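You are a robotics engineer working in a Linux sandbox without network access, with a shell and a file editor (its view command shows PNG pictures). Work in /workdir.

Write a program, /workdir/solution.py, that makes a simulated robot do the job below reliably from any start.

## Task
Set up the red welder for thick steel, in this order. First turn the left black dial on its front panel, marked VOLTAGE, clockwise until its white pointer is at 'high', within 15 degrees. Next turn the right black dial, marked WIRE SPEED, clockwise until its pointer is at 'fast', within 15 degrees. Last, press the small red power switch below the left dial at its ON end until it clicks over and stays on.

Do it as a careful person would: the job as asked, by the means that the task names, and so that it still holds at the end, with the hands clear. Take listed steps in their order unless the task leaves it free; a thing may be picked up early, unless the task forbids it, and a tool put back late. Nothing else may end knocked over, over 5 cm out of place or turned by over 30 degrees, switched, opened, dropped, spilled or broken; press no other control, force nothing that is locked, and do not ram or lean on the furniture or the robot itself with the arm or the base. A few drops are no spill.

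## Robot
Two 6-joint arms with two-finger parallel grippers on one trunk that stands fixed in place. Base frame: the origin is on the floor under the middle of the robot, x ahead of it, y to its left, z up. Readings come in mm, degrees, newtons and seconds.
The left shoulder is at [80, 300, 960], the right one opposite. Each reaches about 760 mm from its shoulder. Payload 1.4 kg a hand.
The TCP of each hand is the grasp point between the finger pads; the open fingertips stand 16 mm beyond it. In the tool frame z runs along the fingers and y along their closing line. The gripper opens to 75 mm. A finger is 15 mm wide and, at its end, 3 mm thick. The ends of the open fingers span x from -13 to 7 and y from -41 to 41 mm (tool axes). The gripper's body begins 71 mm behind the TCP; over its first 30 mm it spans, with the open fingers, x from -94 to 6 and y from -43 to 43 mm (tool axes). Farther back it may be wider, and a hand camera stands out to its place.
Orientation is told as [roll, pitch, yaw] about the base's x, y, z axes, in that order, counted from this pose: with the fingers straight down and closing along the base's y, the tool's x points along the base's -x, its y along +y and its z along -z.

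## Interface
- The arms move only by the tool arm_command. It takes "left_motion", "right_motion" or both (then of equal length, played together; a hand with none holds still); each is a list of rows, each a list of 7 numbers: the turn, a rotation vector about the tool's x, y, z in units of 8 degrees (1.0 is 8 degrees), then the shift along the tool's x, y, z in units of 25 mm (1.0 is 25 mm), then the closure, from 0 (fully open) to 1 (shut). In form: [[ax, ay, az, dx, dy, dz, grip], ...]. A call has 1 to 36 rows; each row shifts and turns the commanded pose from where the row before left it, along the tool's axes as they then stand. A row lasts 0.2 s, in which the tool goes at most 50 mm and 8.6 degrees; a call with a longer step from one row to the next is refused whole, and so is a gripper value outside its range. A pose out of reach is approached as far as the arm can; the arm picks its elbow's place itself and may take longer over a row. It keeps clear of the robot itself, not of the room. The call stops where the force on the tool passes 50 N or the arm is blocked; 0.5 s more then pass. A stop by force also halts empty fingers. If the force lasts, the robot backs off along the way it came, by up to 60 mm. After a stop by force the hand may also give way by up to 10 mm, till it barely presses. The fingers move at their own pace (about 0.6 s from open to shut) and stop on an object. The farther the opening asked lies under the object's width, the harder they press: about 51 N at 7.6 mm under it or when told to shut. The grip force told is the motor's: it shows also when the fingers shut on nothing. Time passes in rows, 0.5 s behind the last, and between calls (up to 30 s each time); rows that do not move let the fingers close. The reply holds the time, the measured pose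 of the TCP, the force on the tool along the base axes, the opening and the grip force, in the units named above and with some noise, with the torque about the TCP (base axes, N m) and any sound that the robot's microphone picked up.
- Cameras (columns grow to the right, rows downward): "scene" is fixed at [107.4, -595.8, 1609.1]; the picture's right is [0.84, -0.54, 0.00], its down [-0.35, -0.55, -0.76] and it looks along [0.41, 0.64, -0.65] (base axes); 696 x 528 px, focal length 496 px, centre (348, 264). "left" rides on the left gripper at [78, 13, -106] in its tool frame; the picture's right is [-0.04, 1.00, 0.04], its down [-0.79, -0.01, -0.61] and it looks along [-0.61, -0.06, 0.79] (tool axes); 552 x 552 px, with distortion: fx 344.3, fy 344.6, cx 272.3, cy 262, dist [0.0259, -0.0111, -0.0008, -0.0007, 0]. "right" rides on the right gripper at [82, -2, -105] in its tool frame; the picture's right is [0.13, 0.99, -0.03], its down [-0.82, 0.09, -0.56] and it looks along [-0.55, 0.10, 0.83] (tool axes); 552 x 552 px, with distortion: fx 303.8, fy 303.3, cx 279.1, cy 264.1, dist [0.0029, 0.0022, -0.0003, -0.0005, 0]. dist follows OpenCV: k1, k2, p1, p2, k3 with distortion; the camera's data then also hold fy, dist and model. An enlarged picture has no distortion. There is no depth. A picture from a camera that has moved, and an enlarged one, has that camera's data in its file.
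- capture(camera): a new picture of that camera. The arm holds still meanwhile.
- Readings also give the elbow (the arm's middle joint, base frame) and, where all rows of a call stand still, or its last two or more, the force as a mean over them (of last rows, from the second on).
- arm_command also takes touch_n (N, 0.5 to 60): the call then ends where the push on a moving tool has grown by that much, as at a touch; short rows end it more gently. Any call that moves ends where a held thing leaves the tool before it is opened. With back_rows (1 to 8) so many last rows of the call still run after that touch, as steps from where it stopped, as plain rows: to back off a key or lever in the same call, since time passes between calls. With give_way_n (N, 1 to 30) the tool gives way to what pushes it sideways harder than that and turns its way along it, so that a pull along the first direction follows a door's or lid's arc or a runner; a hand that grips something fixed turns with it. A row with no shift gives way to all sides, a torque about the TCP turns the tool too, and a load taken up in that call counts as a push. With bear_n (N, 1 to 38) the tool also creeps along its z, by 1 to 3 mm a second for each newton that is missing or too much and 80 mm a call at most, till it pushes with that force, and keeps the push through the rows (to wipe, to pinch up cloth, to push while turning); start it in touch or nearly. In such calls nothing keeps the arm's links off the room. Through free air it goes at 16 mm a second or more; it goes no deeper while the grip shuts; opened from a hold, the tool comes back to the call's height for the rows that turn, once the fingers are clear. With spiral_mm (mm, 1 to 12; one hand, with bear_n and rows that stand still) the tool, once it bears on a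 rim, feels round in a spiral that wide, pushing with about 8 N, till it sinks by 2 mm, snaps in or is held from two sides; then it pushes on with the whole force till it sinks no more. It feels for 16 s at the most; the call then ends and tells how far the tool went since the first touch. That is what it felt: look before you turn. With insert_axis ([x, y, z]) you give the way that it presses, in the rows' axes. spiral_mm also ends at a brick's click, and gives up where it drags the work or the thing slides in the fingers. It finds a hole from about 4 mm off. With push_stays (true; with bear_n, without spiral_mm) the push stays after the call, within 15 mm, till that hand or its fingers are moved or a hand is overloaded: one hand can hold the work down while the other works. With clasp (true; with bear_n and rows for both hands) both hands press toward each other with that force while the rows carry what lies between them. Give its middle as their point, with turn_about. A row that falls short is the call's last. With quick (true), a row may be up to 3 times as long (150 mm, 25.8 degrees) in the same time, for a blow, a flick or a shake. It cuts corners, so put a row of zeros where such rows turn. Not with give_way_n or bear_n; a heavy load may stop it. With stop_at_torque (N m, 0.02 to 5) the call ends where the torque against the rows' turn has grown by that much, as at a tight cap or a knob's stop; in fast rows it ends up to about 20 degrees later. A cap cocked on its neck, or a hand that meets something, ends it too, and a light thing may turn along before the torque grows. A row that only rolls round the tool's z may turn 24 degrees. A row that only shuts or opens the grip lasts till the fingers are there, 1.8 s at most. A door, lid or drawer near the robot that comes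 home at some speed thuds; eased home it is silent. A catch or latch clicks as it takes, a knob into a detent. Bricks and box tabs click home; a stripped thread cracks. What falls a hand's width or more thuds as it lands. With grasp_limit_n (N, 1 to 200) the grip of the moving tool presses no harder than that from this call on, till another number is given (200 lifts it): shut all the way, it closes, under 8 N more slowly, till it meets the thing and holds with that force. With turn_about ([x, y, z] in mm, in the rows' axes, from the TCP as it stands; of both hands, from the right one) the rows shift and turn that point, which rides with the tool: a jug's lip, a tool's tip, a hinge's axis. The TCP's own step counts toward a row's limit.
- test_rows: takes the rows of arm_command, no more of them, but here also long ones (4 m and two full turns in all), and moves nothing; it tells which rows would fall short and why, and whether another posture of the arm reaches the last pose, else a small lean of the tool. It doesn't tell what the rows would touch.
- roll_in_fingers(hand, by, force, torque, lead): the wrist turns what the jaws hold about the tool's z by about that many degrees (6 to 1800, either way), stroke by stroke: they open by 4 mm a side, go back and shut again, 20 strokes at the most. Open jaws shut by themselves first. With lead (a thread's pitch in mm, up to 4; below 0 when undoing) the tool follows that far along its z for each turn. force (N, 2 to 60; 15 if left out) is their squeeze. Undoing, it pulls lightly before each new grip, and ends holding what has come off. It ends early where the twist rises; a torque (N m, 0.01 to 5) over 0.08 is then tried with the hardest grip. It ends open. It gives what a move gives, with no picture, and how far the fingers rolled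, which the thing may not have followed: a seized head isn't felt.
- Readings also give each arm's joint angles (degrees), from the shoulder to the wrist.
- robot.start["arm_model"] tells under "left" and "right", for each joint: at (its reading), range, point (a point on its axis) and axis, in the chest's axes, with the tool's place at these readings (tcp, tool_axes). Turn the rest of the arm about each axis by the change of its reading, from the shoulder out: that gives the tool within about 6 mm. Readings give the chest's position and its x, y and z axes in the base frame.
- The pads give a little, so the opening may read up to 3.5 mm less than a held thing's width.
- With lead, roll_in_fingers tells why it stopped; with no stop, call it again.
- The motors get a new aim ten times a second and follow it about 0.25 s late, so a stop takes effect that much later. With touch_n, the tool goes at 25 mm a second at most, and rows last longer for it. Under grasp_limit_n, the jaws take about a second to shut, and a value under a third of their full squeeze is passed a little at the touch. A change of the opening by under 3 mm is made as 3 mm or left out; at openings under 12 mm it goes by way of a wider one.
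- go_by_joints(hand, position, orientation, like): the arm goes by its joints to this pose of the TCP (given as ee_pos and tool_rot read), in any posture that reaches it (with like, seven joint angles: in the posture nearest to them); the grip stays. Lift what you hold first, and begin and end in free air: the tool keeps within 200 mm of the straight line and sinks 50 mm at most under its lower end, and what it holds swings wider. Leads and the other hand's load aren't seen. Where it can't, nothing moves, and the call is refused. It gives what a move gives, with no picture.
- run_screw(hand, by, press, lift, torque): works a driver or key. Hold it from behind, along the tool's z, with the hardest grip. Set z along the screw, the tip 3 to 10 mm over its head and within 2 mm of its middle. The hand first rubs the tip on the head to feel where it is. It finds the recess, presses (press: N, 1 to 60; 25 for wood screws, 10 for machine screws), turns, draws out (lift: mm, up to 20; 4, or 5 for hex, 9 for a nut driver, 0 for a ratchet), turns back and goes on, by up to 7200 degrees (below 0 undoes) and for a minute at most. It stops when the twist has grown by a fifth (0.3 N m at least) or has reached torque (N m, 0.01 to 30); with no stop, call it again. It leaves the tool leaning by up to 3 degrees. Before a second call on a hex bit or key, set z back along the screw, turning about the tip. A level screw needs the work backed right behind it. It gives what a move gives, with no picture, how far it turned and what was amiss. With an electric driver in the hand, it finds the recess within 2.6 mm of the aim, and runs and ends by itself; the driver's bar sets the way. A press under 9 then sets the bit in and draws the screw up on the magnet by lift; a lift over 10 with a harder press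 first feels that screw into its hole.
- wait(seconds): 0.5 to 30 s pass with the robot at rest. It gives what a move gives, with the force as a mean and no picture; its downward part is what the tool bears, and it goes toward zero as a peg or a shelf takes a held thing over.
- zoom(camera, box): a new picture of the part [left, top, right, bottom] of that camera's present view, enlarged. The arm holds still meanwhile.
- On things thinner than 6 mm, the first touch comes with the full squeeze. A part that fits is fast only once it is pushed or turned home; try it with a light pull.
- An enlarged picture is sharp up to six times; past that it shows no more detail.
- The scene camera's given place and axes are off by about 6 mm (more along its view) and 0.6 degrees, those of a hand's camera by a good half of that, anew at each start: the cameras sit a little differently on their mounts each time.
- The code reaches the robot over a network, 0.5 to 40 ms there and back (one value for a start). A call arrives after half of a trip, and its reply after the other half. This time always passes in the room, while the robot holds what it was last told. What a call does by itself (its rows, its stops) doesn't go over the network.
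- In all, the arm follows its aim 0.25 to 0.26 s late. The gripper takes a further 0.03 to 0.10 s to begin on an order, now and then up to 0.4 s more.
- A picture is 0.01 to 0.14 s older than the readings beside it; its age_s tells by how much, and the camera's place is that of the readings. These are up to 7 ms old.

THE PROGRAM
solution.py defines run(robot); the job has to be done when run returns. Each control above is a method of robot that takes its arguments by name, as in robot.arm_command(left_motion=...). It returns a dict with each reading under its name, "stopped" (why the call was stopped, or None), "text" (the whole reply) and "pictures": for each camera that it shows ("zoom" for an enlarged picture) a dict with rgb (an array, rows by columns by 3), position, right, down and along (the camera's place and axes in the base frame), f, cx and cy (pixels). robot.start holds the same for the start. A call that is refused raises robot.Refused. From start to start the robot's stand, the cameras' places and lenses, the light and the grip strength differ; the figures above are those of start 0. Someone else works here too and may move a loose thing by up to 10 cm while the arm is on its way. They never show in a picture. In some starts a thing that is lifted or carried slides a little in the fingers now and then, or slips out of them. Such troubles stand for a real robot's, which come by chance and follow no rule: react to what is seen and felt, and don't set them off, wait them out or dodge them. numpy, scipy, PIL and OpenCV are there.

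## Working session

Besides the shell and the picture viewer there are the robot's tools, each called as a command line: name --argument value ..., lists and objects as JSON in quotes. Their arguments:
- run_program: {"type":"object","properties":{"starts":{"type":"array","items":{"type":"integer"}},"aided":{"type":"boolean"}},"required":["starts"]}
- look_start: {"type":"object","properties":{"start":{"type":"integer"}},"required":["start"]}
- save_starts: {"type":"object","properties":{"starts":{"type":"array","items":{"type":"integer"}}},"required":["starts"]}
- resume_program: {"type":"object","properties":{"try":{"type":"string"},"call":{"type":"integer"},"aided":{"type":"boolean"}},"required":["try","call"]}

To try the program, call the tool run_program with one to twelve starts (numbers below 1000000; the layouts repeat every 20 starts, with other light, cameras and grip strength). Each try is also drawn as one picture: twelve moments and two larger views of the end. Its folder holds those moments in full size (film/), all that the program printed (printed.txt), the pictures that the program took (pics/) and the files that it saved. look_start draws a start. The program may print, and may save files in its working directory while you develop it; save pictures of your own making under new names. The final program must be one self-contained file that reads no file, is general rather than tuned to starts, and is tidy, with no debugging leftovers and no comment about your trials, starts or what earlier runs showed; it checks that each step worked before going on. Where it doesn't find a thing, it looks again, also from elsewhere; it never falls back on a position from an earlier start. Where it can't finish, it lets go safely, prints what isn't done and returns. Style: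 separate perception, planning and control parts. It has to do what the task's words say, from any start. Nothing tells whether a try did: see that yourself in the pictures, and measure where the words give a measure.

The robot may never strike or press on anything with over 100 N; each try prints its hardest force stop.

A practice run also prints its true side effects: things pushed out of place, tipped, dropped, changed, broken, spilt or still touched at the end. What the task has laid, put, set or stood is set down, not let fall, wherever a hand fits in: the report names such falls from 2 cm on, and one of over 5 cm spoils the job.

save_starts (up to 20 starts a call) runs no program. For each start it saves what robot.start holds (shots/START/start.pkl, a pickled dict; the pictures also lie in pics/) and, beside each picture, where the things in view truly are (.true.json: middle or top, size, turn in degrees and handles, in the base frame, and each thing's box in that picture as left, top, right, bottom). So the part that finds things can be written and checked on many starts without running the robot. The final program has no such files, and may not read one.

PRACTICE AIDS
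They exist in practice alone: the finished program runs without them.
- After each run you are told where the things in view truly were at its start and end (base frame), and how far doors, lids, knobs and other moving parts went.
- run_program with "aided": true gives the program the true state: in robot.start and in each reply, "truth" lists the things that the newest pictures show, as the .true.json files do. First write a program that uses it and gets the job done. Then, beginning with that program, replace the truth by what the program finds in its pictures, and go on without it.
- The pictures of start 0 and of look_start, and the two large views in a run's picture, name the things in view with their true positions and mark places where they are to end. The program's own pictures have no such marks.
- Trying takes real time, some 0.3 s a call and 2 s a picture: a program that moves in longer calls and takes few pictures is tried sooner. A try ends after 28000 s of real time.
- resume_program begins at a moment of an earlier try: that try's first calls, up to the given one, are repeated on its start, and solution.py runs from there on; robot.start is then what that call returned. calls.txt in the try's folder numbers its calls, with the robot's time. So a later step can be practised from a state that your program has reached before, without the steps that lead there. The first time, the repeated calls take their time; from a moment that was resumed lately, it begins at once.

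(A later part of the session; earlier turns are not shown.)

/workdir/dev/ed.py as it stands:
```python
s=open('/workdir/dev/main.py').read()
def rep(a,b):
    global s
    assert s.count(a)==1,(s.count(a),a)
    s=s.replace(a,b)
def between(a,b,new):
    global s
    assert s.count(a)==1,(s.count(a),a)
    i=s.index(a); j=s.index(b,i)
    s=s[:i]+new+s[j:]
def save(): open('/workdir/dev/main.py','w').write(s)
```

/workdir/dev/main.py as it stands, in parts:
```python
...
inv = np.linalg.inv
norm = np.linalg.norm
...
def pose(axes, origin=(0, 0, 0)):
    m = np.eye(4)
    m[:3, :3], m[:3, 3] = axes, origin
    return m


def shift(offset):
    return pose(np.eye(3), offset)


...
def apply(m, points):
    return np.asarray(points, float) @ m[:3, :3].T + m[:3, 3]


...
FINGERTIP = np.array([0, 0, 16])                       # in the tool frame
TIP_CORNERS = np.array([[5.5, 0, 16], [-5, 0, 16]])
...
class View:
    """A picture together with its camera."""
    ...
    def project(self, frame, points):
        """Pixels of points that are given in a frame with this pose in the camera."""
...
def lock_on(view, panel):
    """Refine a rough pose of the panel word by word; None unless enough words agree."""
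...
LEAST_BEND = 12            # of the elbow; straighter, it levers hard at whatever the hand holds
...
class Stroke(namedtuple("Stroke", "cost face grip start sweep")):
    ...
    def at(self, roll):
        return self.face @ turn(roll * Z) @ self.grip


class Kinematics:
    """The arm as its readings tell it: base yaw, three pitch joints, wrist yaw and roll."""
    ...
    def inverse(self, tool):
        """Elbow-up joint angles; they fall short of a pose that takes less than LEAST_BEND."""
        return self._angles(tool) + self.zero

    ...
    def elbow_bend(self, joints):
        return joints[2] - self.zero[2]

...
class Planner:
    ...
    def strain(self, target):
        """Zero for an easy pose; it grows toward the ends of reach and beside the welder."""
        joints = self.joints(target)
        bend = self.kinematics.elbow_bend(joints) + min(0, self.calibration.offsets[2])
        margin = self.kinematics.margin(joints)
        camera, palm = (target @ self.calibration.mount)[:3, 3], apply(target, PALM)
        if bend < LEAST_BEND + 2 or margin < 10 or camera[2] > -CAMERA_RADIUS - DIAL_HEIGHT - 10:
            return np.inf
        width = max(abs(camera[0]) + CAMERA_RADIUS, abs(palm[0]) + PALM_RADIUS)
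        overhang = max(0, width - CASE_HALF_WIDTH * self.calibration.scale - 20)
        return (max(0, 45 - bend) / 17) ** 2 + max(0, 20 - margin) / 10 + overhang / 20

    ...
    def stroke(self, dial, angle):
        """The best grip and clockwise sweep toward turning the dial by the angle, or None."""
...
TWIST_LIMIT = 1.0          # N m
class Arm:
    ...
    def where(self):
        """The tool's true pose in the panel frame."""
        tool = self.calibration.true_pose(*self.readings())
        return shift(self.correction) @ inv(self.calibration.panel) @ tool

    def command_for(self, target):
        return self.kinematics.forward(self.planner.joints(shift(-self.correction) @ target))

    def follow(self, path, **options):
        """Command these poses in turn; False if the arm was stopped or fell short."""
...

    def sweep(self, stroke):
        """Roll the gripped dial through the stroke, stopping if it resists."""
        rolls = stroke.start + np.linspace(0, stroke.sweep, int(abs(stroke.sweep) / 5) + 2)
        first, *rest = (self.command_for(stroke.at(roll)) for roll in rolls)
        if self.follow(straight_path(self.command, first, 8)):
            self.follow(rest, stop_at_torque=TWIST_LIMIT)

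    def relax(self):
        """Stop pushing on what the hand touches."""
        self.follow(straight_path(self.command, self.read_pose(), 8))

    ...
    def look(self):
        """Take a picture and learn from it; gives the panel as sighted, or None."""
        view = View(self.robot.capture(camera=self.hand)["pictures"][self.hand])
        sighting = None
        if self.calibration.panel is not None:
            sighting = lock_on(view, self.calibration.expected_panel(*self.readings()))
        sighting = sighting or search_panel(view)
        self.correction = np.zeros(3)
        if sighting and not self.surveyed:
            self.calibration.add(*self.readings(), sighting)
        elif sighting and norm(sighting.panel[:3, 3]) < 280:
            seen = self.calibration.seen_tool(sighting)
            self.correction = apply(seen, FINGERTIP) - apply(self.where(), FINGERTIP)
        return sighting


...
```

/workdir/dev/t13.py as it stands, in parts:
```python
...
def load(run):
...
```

```bash
cd /workdir && python3 dev/summ.py 026; grep -E "PLAN l V|turn_dial|LOOK" runs/026_start412345/log.txt | cut -c1-220 | sed -n 8,60p; cat > dev/gripview.py <<'EOF'
import sys,pickle,glob,numpy as np,cv2
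sys.path.insert(0,'dev')
from main import *
np.set_printoptions(precision=1,suppress=True,linewidth=220)
tiles=[]
for f in sorted(glob.glob(f'runs/{sys.argv[1]}/grip*.pkl'))[:4]:
    g=pickle.load(open(f,'rb')); v=View(g['p'])
    P=inv(g['where']@g['mount']); P=pose(P[:3,:3],P[:3,3]/g['scale'])
    s=lock_on(v,P)
    if s:
        seen=inv(g['mount']@pose(s.panel[:3,:3],s.panel[:3,3]*g['scale']))
        print(f,len(s.matches),'est',apply(g['where'],FINGERTIP)/g['scale'],'seen',apply(seen,FINGERTIP)/g['scale'],'corr',g['corr'])
    else: print(f,'no lock','est',apply(g['where'],FINGERTIP)/g['scale'])
    im=cv2.resize(np.array(g['p']['rgb'],np.uint8),None,fx=2,fy=2,interpolation=cv2.INTER_CUBIC)
    a=np.radians(np.arange(0,360,10))
    for z in (0,-24):
        for p in v.project(P,np.c_[-54.8+18.5*np.cos(a),18.5*np.sin(a),z+0*a]): cv2.circle(im,tuple(int(x) for x in p*2+1),1,(0,255,0),-1)
    for y in (-1,1):
        for p in v.project(inv(g['mount']),TIP_CORNERS+[0,y*g['op']/2,0]): cv2.circle(im,tuple(int(x) for x in p*2+1),2,(255,0,0),-1)
    c=(v.project(inv(g['mount']),FINGERTIP)*2).astype(int)
    im=im[c[1]-180:c[1]+180,c[0]-240:c[0]+240]
    z=cv2.resize(np.array(g['z']['rgb'],np.uint8),(480,360))
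    t=np.vstack([im,z]); t=(255*(t/255.)**0.5).astype(np.uint8)
    tiles.append(t)
cv2.imwrite('dev/gripview.png',np.hstack(tiles)[...,::-1])
EOF
python3 dev/gripview.py 026_start412345
```

```text
026_start45 grips  | approaches 7 | looks 30 failed 1 | Fmax 17@147 nudge | ptr err -1.1..2.0 | pushes 7 [-59.9  86.   -9. ] ['-14.4', '-8.4', '-14.5'] True
026_start412345 grips  | approaches 6 | looks 28 failed 1 | Fmax 30@72 sweep | ptr err -1.0..2.1 | pushes 6 [-60.5  84.1 -10.2] ['-17.9', '-9.8', '-8.8'] True
   PLAN l VOLTAGE 120.5 cost 18.53 start 40 lean -40 sweep 30 depth 10.0 tip [-53.1  -2.1 -17.8]
24  LOOK l 9 s 1.048 dq [ 0.   0.1 -0.  -1.4 -0.8  4.9] mnt [-1.2 -0.1 -1.2] corr [-0.5 -0.5 -2.2] ptr [-30.9, 40.7] lamp None {'volt': -30.0, 'wire': 40.0, 'weld': -12.0} cpu 0.1
30 67.6 turn_dial/_sg/set_grip l tip [-54.7  -3.2 -18.8] lag [  2.7  -0.2 -11.5] -0.5 F [-6.7, 3.0, -0.4] Mx 0.03 op 40.3 52.0 el 27.1 
33 68.7 set_dial/turn_dial/sweep l tip [-54.2  -4.6 -19.5] lag [ 1.1 -0.5 -2.4] 0.7 F [-11.5, 5.0, -5.4] Mx 0.18 op 40.3 52.3 el 24.8 
34 70.7 set_dial/turn_dial/sweep l tip [-51.6  -4.1 -19.4] lag [ 0.8  1.1 -3.5] -0.8 F [-18.6, 7.9, -6.4] Mx -0.15 op 40.3 52.0 el 25.5 {'heard': 'click'}
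35 71.5 set_dial/turn_dial/relax l tip [-52.2  -4.3 -19.3] lag [-0.4 -0.3 -0.3] -0.3 F [-7.8, 3.3, -1.2] Mx 0.06 op 40.3 51.9 el 25.4 
38 72.8 turn_dial/_sg/set_grip l tip [-52.4  -4.3 -19.2] lag [-0.4 -0.4 -0.3] -0.3 F [-3.5, 1.2, -0.3] Mx 0.08 op 75.1 0.1 el 25.4 
41 74.4 set_dial/turn_dial/withdraw l tip [-54.    3.4 -51.5] lag [-4.9 -1.7  8. ] 0.5 F [8.2, -3.4, 0.7] Mx -0.02 op 75.1 0.0 el 56.0 
42  LOOK l 16 s 1.048 dq [ 0.   0.1 -0.  -1.4 -0.8  4.9] mnt [-1.2 -0.1 -1.2] corr [-3.2  1.  -0.7] ptr [0.7, 39.5] lamp False {'volt': 0.8, 'wire': 40.0, 'weld': -12.0} cpu 0.1
   PLAN l VOLTAGE 89.4 cost 17.53 start 40 lean -40 sweep 30 depth 10.0 tip [-53.1  -2.1 -17.8]
45  LOOK l 9 s 1.048 dq [ 0.   0.1 -0.  -1.4 -0.8  4.9] mnt [-1.2 -0.1 -1.2] corr [-0.5 -0.5 -2.4] ptr [0.5, 40.4] lamp None {'volt': 0.8, 'wire': 40.0, 'weld': -12.0} cpu 0.1
51 82.5 turn_dial/_sg/set_grip l tip [-55.1  -4.  -18.6] lag [  2.9  -1.4 -10.5] 0.3 F [5.6, -2.7, 2.8] Mx -0.05 op 40.1 51.7 el 25.5 
54 83.5 set_dial/turn_dial/sweep l tip [-53.   -4.4 -19.3] lag [ 0.8  0.5 -2.5] 0.2 F [-15.8, 7.6, -5.1] Mx -0.02 op 40.1 52.1 el 24.8 
55 85.2 set_dial/turn_dial/sweep l tip [-52.5  -3.8 -19. ] lag [ 0.3  0.3 -2.9] 1.0 F [-1.3, 1.1, -1.5] Mx -0.18 op 40.3 52.7 el 26.5 
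56 85.9 set_dial/turn_dial/relax l tip [-53.1  -4.6 -19. ] lag [ 0.  -0.7 -0.8] -0.1 F [9.0, -4.1, 0.6] Mx 0.06 op 40.3 52.1 el 26.3 
59 87.3 turn_dial/_sg/set_grip l tip [-53.3  -4.6 -18.8] lag [-0.2 -0.9 -0.8] -0.1 F [0.0, 0.0, 0.8] Mx 0.0 op 75.1 0.1 el 26.3 
62 88.9 set_dial/turn_dial/withdraw l tip [-53.6   2.7 -51.8] lag [-4.6 -0.3  7.4] 0.6 F [9.4, -3.4, 0.4] Mx 0.01 op 75.1 0.0 el 56.1 
63  LOOK l 16 s 1.048 dq [ 0.   0.1 -0.  -1.4 -0.8  4.9] mnt [-1.2 -0.1 -1.2] corr [-3.4  1.1 -0.6] ptr [28.1, 39.0] lamp False {'volt': 28.0, 'wire': 40.0, 'weld': -12.0} cpu 0.1
   PLAN l VOLTAGE 62.1 cost 16.53 start 39 lean -40 sweep 31 depth 10.0 tip [-53.1  -2.1 -17.8]
66  LOOK l 10 s 1.048 dq [ 0.   0.1 -0.  -1.4 -0.8  4.9] mnt [-1.2 -0.1 -1.2] corr [-0.5 -0.6 -2.3] ptr [28.5, 40.3] lamp None {'volt': 28.0, 'wire': 40.0, 'weld': -12.0} cpu 0.1
70 95.9 turn_dial/approach/nudge l tip [-52.6  -1.9 -18.2] lag [ 3.   1.5 -9.2] -0.2 F [-7.2, 2.8, -0.2] Mx -0.02 op 75.1 0.1 el 24.6 
71 97.4 turn_dial/_sg/set_grip l tip [-55.6  -3.7 -17.8] lag [  2.6  -1.4 -11. ] -0.3 F [-9.2, 3.2, 0.4] Mx 0.05 op 39.4 52.2 el 23.9 
72 98.4 set_dial/turn_dial/sweep l tip [-53.6  -4.1 -18.6] lag [-0.2  0.1 -2. ] 0.1 F [-27.1, 11.5, -5.3] Mx 0.19 op 39.4 52.4 el 22.9 
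73 100.3 set_dial/turn_dial/sweep l tip [-53.7  -4.9 -18.1] lag [-0.8 -0.9 -4.1] 0.2 F [-3.9, 1.2, -1.7] Mx -0.13 op 39.4 52.1 el 24.6 
74 101.0 set_dial/turn_dial/relax l tip [-54.2  -4.8 -18. ] lag [-0.5 -0.2 -0.3] -0.2 F [-14.3, 5.5, -4.3] Mx -0.03 op 39.4 52.1 el 23.3 
75 102.3 turn_dial/_sg/set_grip l tip [-54.1  -5.5 -17.8] lag [-0.7 -0.  -1. ] -0.3 F [2.8, -0.6, 1.1] Mx 0.05 op 75.1 0.0 el 23.6 
76 103.9 set_dial/turn_dial/withdraw l tip [-54.5   0.9 -51.1] lag [-5.3 -0.5  6.6] 0.4 F [13.9, -6.5, 2.0] Mx 0.02 op 75.1 0.0 el 55.6 
77  LOOK l 16 s 1.048 dq [ 0.   0.1 -0.  -1.4 -0.8  4.9] mnt [-1.2 -0.1 -1.2] corr [-3.5  1.1 -0.6] ptr [57.4, 40.8] lamp False {'volt': 56.6, 'wire': 40.0, 'weld': -12.0} cpu 0.1
   PLAN l VOLTAGE 32.8 cost 15.70 start 40 lean -40 sweep 25 depth 10.0 tip [-53.1  -2.1 -17.8]
80  LOOK l 9 s 1.048 dq [ 0.   0.1 -0.  -1.4 -0.8  4.9] mnt [-1.2 -0.1 -1.2] corr [-0.1 -0.6 -2.2] ptr [58.7, 40.6] lamp None {'volt': 56.6, 'wire': 40.0, 'weld': -12.0} cpu 0.1
84 111.7 turn_dial/_sg/set_grip l tip [-53.9  -4.5 -18.9] lag [  2.1  -0.3 -10.1] -0.7 F [-1.4, 0.0, 1.0] Mx -0.1 op 38.7 51.8 el 25.9 
85 112.5 set_dial/turn_dial/sweep l tip [-52.3  -4.8 -19.3] lag [ 1.   1.2 -2.7] 0.3 F [-11.6, 4.8, -2.1] Mx 0.13 op 38.7 52.3 el 24.5 
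86 114.2 set_dial/turn_dial/sweep l tip [-52.5  -4.3 -17.7] lag [-0.3 -0.1 -3. ] 0.2 F [-0.4, 0.0, -1.4] Mx -0.09 op 38.5 52.2 el 26.7 
87 114.9 set_dial/turn_dial/relax l tip [-52.7  -4.2 -17.4] lag [-0.2 -0.3  0. ] -0.2 F [-19.2, 7.8, -6.0] Mx -0.01 op 38.5 52.1 el 26.5 
88 116.4 turn_dial/_sg/set_grip l tip [-52.8  -6.1 -17.9] lag [ 0.3 -0.4 -1.9] -0.2 F [-9.0, 4.0, -2.4] Mx 0.05 op 74.5 0.2 el 26.3 {'heard': 'click'}
89 118.2 set_dial/turn_dial/withdraw l tip [-53.4   3.6 -50.6] lag [-5.8 -0.6 10. ] 0.7 F [14.4, -5.3, 2.1] Mx 0.05 op 74.5 0.0 el 56.6 
90  LOOK l 16 s 1.048 dq [ 0.   0.1 -0.  -1.4 -0.8  4.9] mnt [-1.2 -0.1 -1.2] corr [-3.2  1.5 -0.4] ptr [91.7, 39.9] lamp False {'volt': 90.0, 'wire': 40.0, 'weld': -12.0} cpu 0.1
92  LOOK l 13 s 1.048 dq [ 0.   0.1 -0.  -1.4 -0.8  4.9] mnt [-1.2 -0.1 -1.2] corr [0. 0. 0.] ptr [91.3, 41.0] lamp False {'volt': 90.0, 'wire': 40.0, 'weld': -12.0} cpu 0.1
96  LOOK r 19 s 1.000 dq [-0.   0.   0.   0.1 -0.5  0.7] mnt [0. 0. 0.] corr [0. 0. 0.] ptr [91.0, 41.1] lamp False {'volt': 90.0, 'wire': 40.0, 'weld': -12.0} cpu 0.2
98  LOOK r 20 s 1.049 dq [ 0.   0.2  0.1 -0.2 -0.2  0.7] mnt [ 0.1 -0.1 -0.6] corr [0. 0. 0.] ptr [90.9, 41.2] lamp False {'volt': 90.0, 'wire': 40.0, 'weld': -12.0} cpu 0.2
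100  LOOK r 21 s 1.033 dq [ 0.   0.3  0.1 -0.  -0.4  0.6] mnt [-2.3 -0.2 -1.5] corr [0. 0. 0.] ptr [91.1, 41.2] lamp False {'volt': 90.0, 'wire': 40.0, 'weld': -12.0} cpu 0.2
102  LOOK r 12 s 1.055 dq [-0.   0.1  0.1  0.7  0.2  1. ] mnt [-5.3  0.9  1.3] corr [0. 0. 0.] ptr [91.3, 41.4] lamp False {'volt': 90.0, 'wire': 40.0, 'weld': -12.0} cpu 0.3
104  LOOK r 21 s 1.053 dq [-0.   0.1  0.1  0.5  0.2  1. ] mnt [-4.4 -0.1  1. ] corr [0. 0. 0.] ptr [91.1, 41.0] lamp False {'volt': 90.0, 'wire': 40.0, 'weld': -12.0} cpu 0.3
106  LOOK r 12 s 1.046 dq [-0.   0.3  0.3  0.1 -0.1  0.8] mnt [-5.8 -0.4  3.9] corr [0. 0. 0.] ptr [91.4, 40.7] lamp None {'volt': 90.0, 'wire': 40.0, 'weld': -12.0} cpu 0.4
108  LOOK r 12 s 1.050 dq [0.  0.4 0.2 0.2 0.1 0.8] mnt [-5.4 -0.3  3.3] corr [0. 0. 0.] ptr [91.4, 41.2] lamp False {'volt': 90.0, 'wire': 40.0, 'weld': -12.0} cpu 0.4
111  LOOK r 8 s 1.050 dq [0.  0.4 0.2 0.2 0.1 0.8] mnt [-5.4 -0.3  3.3] corr [-0.1 -0.5 -0.7] ptr [91.7, 41.5] lamp None {'volt': 90.0, 'wire': 40.0, 'weld': -12.0} cpu 0.1
115 158.2 turn_dial/_sg/set_grip r tip [56.1 -0.  -9.6] lag [ 1.6  1.5 -8.5] -0.2 F [-2.4, -0.7, 0.7] Mx 0.06 op 40.3 51.8 el 38.8 
116 159.2 set_dial/turn_dial/sweep r tip [56.6 -0.7 -9.7] lag [-0.8  0.9 -1.3] 0.1 F [4.4, 3.2, 0.6] Mx -0.04 op 40.3 51.4 el 38.4 
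117 163.1 set_dial/turn_dial/sweep r tip [55.4  0.3 -9.6] lag [-0.9  0.9 -0.4] 0.8 F [-20.0, -9.3, -8.2] Mx -0.13 op 40.3 52.0 el 36.1 
118 163.8 set_dial/turn_dial/relax r tip [55.5  0.  -9.6] lag [-0.   0.1 -0.3] -0.0 F [-13.3, -5.4, -4.7] Mx 0.03 op 40.3 52.0 el 36.0 
119 166.4 turn_dial/_sg/set_grip r tip [ 54.8  -0.2 -10. ] lag [ 0.4 -0.6 -0.5] -0.0 F [0.4, -0.4, 0.1] Mx 0.04 op 75.1 0.0 el 36.0 
120 168.3 set_dial/turn_dial/withdraw r tip [ 56.7   8.  -50.4] lag [-6.1  2.1  8.3] 0.4 F [11.4, 4.4, 2.6] Mx -0.04 op 75.1 0.0 el 63.5 
121  LOOK r None s 1.050 dq [0.  0.4 0.2 0.2 0.1 0.8] mnt [-5.4 -0.3  3.3] corr [0. 0. 0.] ptr None lamp None {'volt': 90.0, 'wire': 115.4, 'weld': -12.0} cpu 1.8
runs/026_start412345/grip1_pre.pkl 7 est [-52.8   0.2 -19.1] seen [-53.1   3.1 -17.3] corr [-0.5 -0.5 -2.2]
runs/026_start412345/grip2_post.pkl 8 est [-54.7  -3.2 -18.8] seen [-54.8   0.  -16. ] corr [-0.5 -0.5 -2.2]
runs/026_start412345/grip3_pre.pkl no lock est [-52.2  -4.3 -19.3]
runs/026_start412345/grip4_post.pkl no lock est [-52.4  -4.3 -19.2]
```

View /workdir/dev/gripview.png

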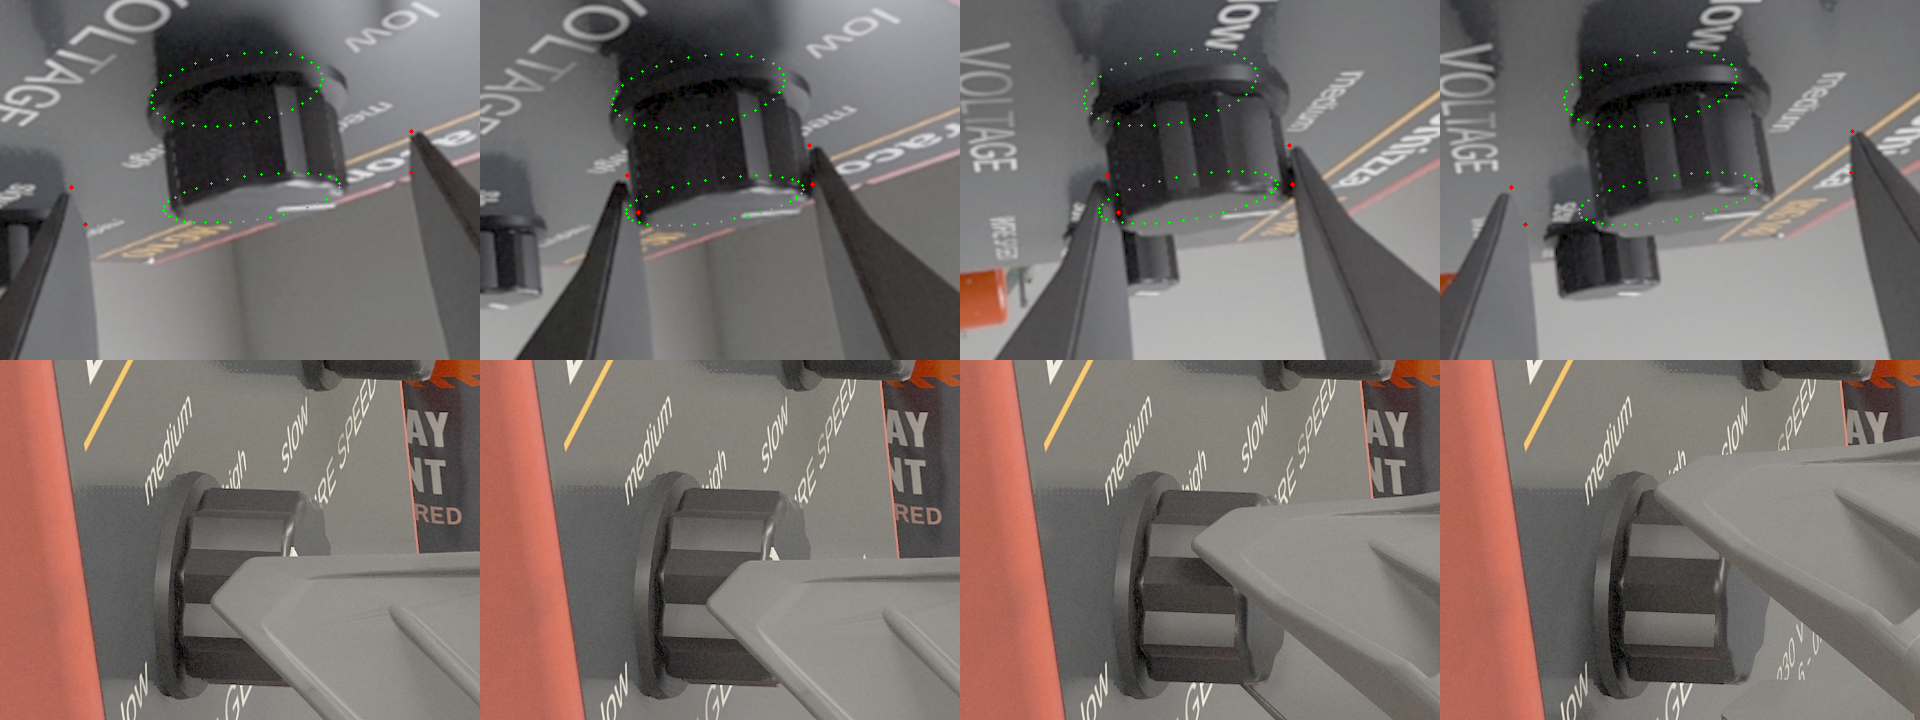

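```bash
cd /workdir && grep -h LOOK runs/02[56]_*/log.txt runs/01[0-2]_*/log.txt | grep -o 'corr \[[^]]*\]' | tr -d '[]' | awk '$2!=0||$3!=0{n++; z=$4; s+=z; q+=z*z; if(z<mn)mn=z; if(z>mx)mx=z} END{print n,s/n,sqrt(q/n),mn,mx}'; cat > dev/edit9.py <<'EOF'
from ed import *
rep('''            self.correction = apply(seen, FINGERTIP) - apply(self.where(), FINGERTIP)
''','''            self.correction[:2] = (apply(seen, FINGERTIP) - apply(self.where(), FINGERTIP))[:2]
''')
rep('''bend < LEAST_BEND + 2 or''','''bend < LEAST_BEND + 3 or''')
between('''    def sweep(self, stroke):''','''    def relax(self):''','''    def sweep(self, stroke):
        """Roll the gripped dial through the stroke without a jerk, stopping if it resists."""
        rolls = stroke.start + np.linspace(0, stroke.sweep, int(abs(stroke.sweep) / 4) + 2)
        first, *rest = (self.command_for(stroke.at(roll)) for roll in rolls)
        lag = shift(self.command[:3, 3] - first[:3, 3])
        self.follow([lag @ step for step in rest], stop_at_torque=TWIST_LIMIT)

''')
save()
EOF
cd dev && python3 edit9.py; cd /workdir; cat dev/main.py dev/wrap.py > solution.py
cat > dev/sw.py <<'EOF'
import sys,pickle,glob,numpy as np
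sys.path.insert(0,'dev')
from main import *
np.set_printoptions(precision=1,suppress=True,linewidth=220)
st=pickle.load(open('shots/5/start.pkl','rb'))
KK={h:Kinematics(st,h) for h in ('left','right')}
S={}
for run in sorted(glob.glob(f'runs/{sys.argv[1]}_*')):
    L=pickle.load(open(f'{run}/log.pkl','rb')); tr=[]
    for x in L:
        if x['kind']=='look' and x['truth']:
            t=(x['truth'].get('volt'),x['truth'].get('wire'))
            if None not in t and (not tr or abs(tr[-1][0]-t[0])+abs(tr[-1][1]-t[1])>0.3): tr.append(t)
        if x['kind']=='move' and 'turn_dial' in x['who'] and x['rows'][0][6]==1:
            r=x['reply'];h=x['hand'];K=KK[h]; q=np.array(r[h+'_joint angles'])[K.JOINTS]
            S.setdefault((h,x['who'].split('/')[-1]),[]).append((norm(r[h+'_contact_force']),K.elbow_bend(q),K.elbow_bend(K.inverse(x['cmd'])),r[h+'_opening']))
    print(run[5:],' '.join('%.0f/%.0f'%t for t in tr))
for k,v in sorted(S.items()):
    v=np.array(v); print(k,len(v),'F',np.percentile(v[:,0],[50,90,100]),'bend',np.percentile(v[:,1],[0,10,50]),'cmd',np.percentile(v[:,2],[0,10,50]),'op',np.percentile(v[:,3],[0,10,50]))
EOF
```

```text
331 -0.312689 1.18016 -2.7 2.7
```

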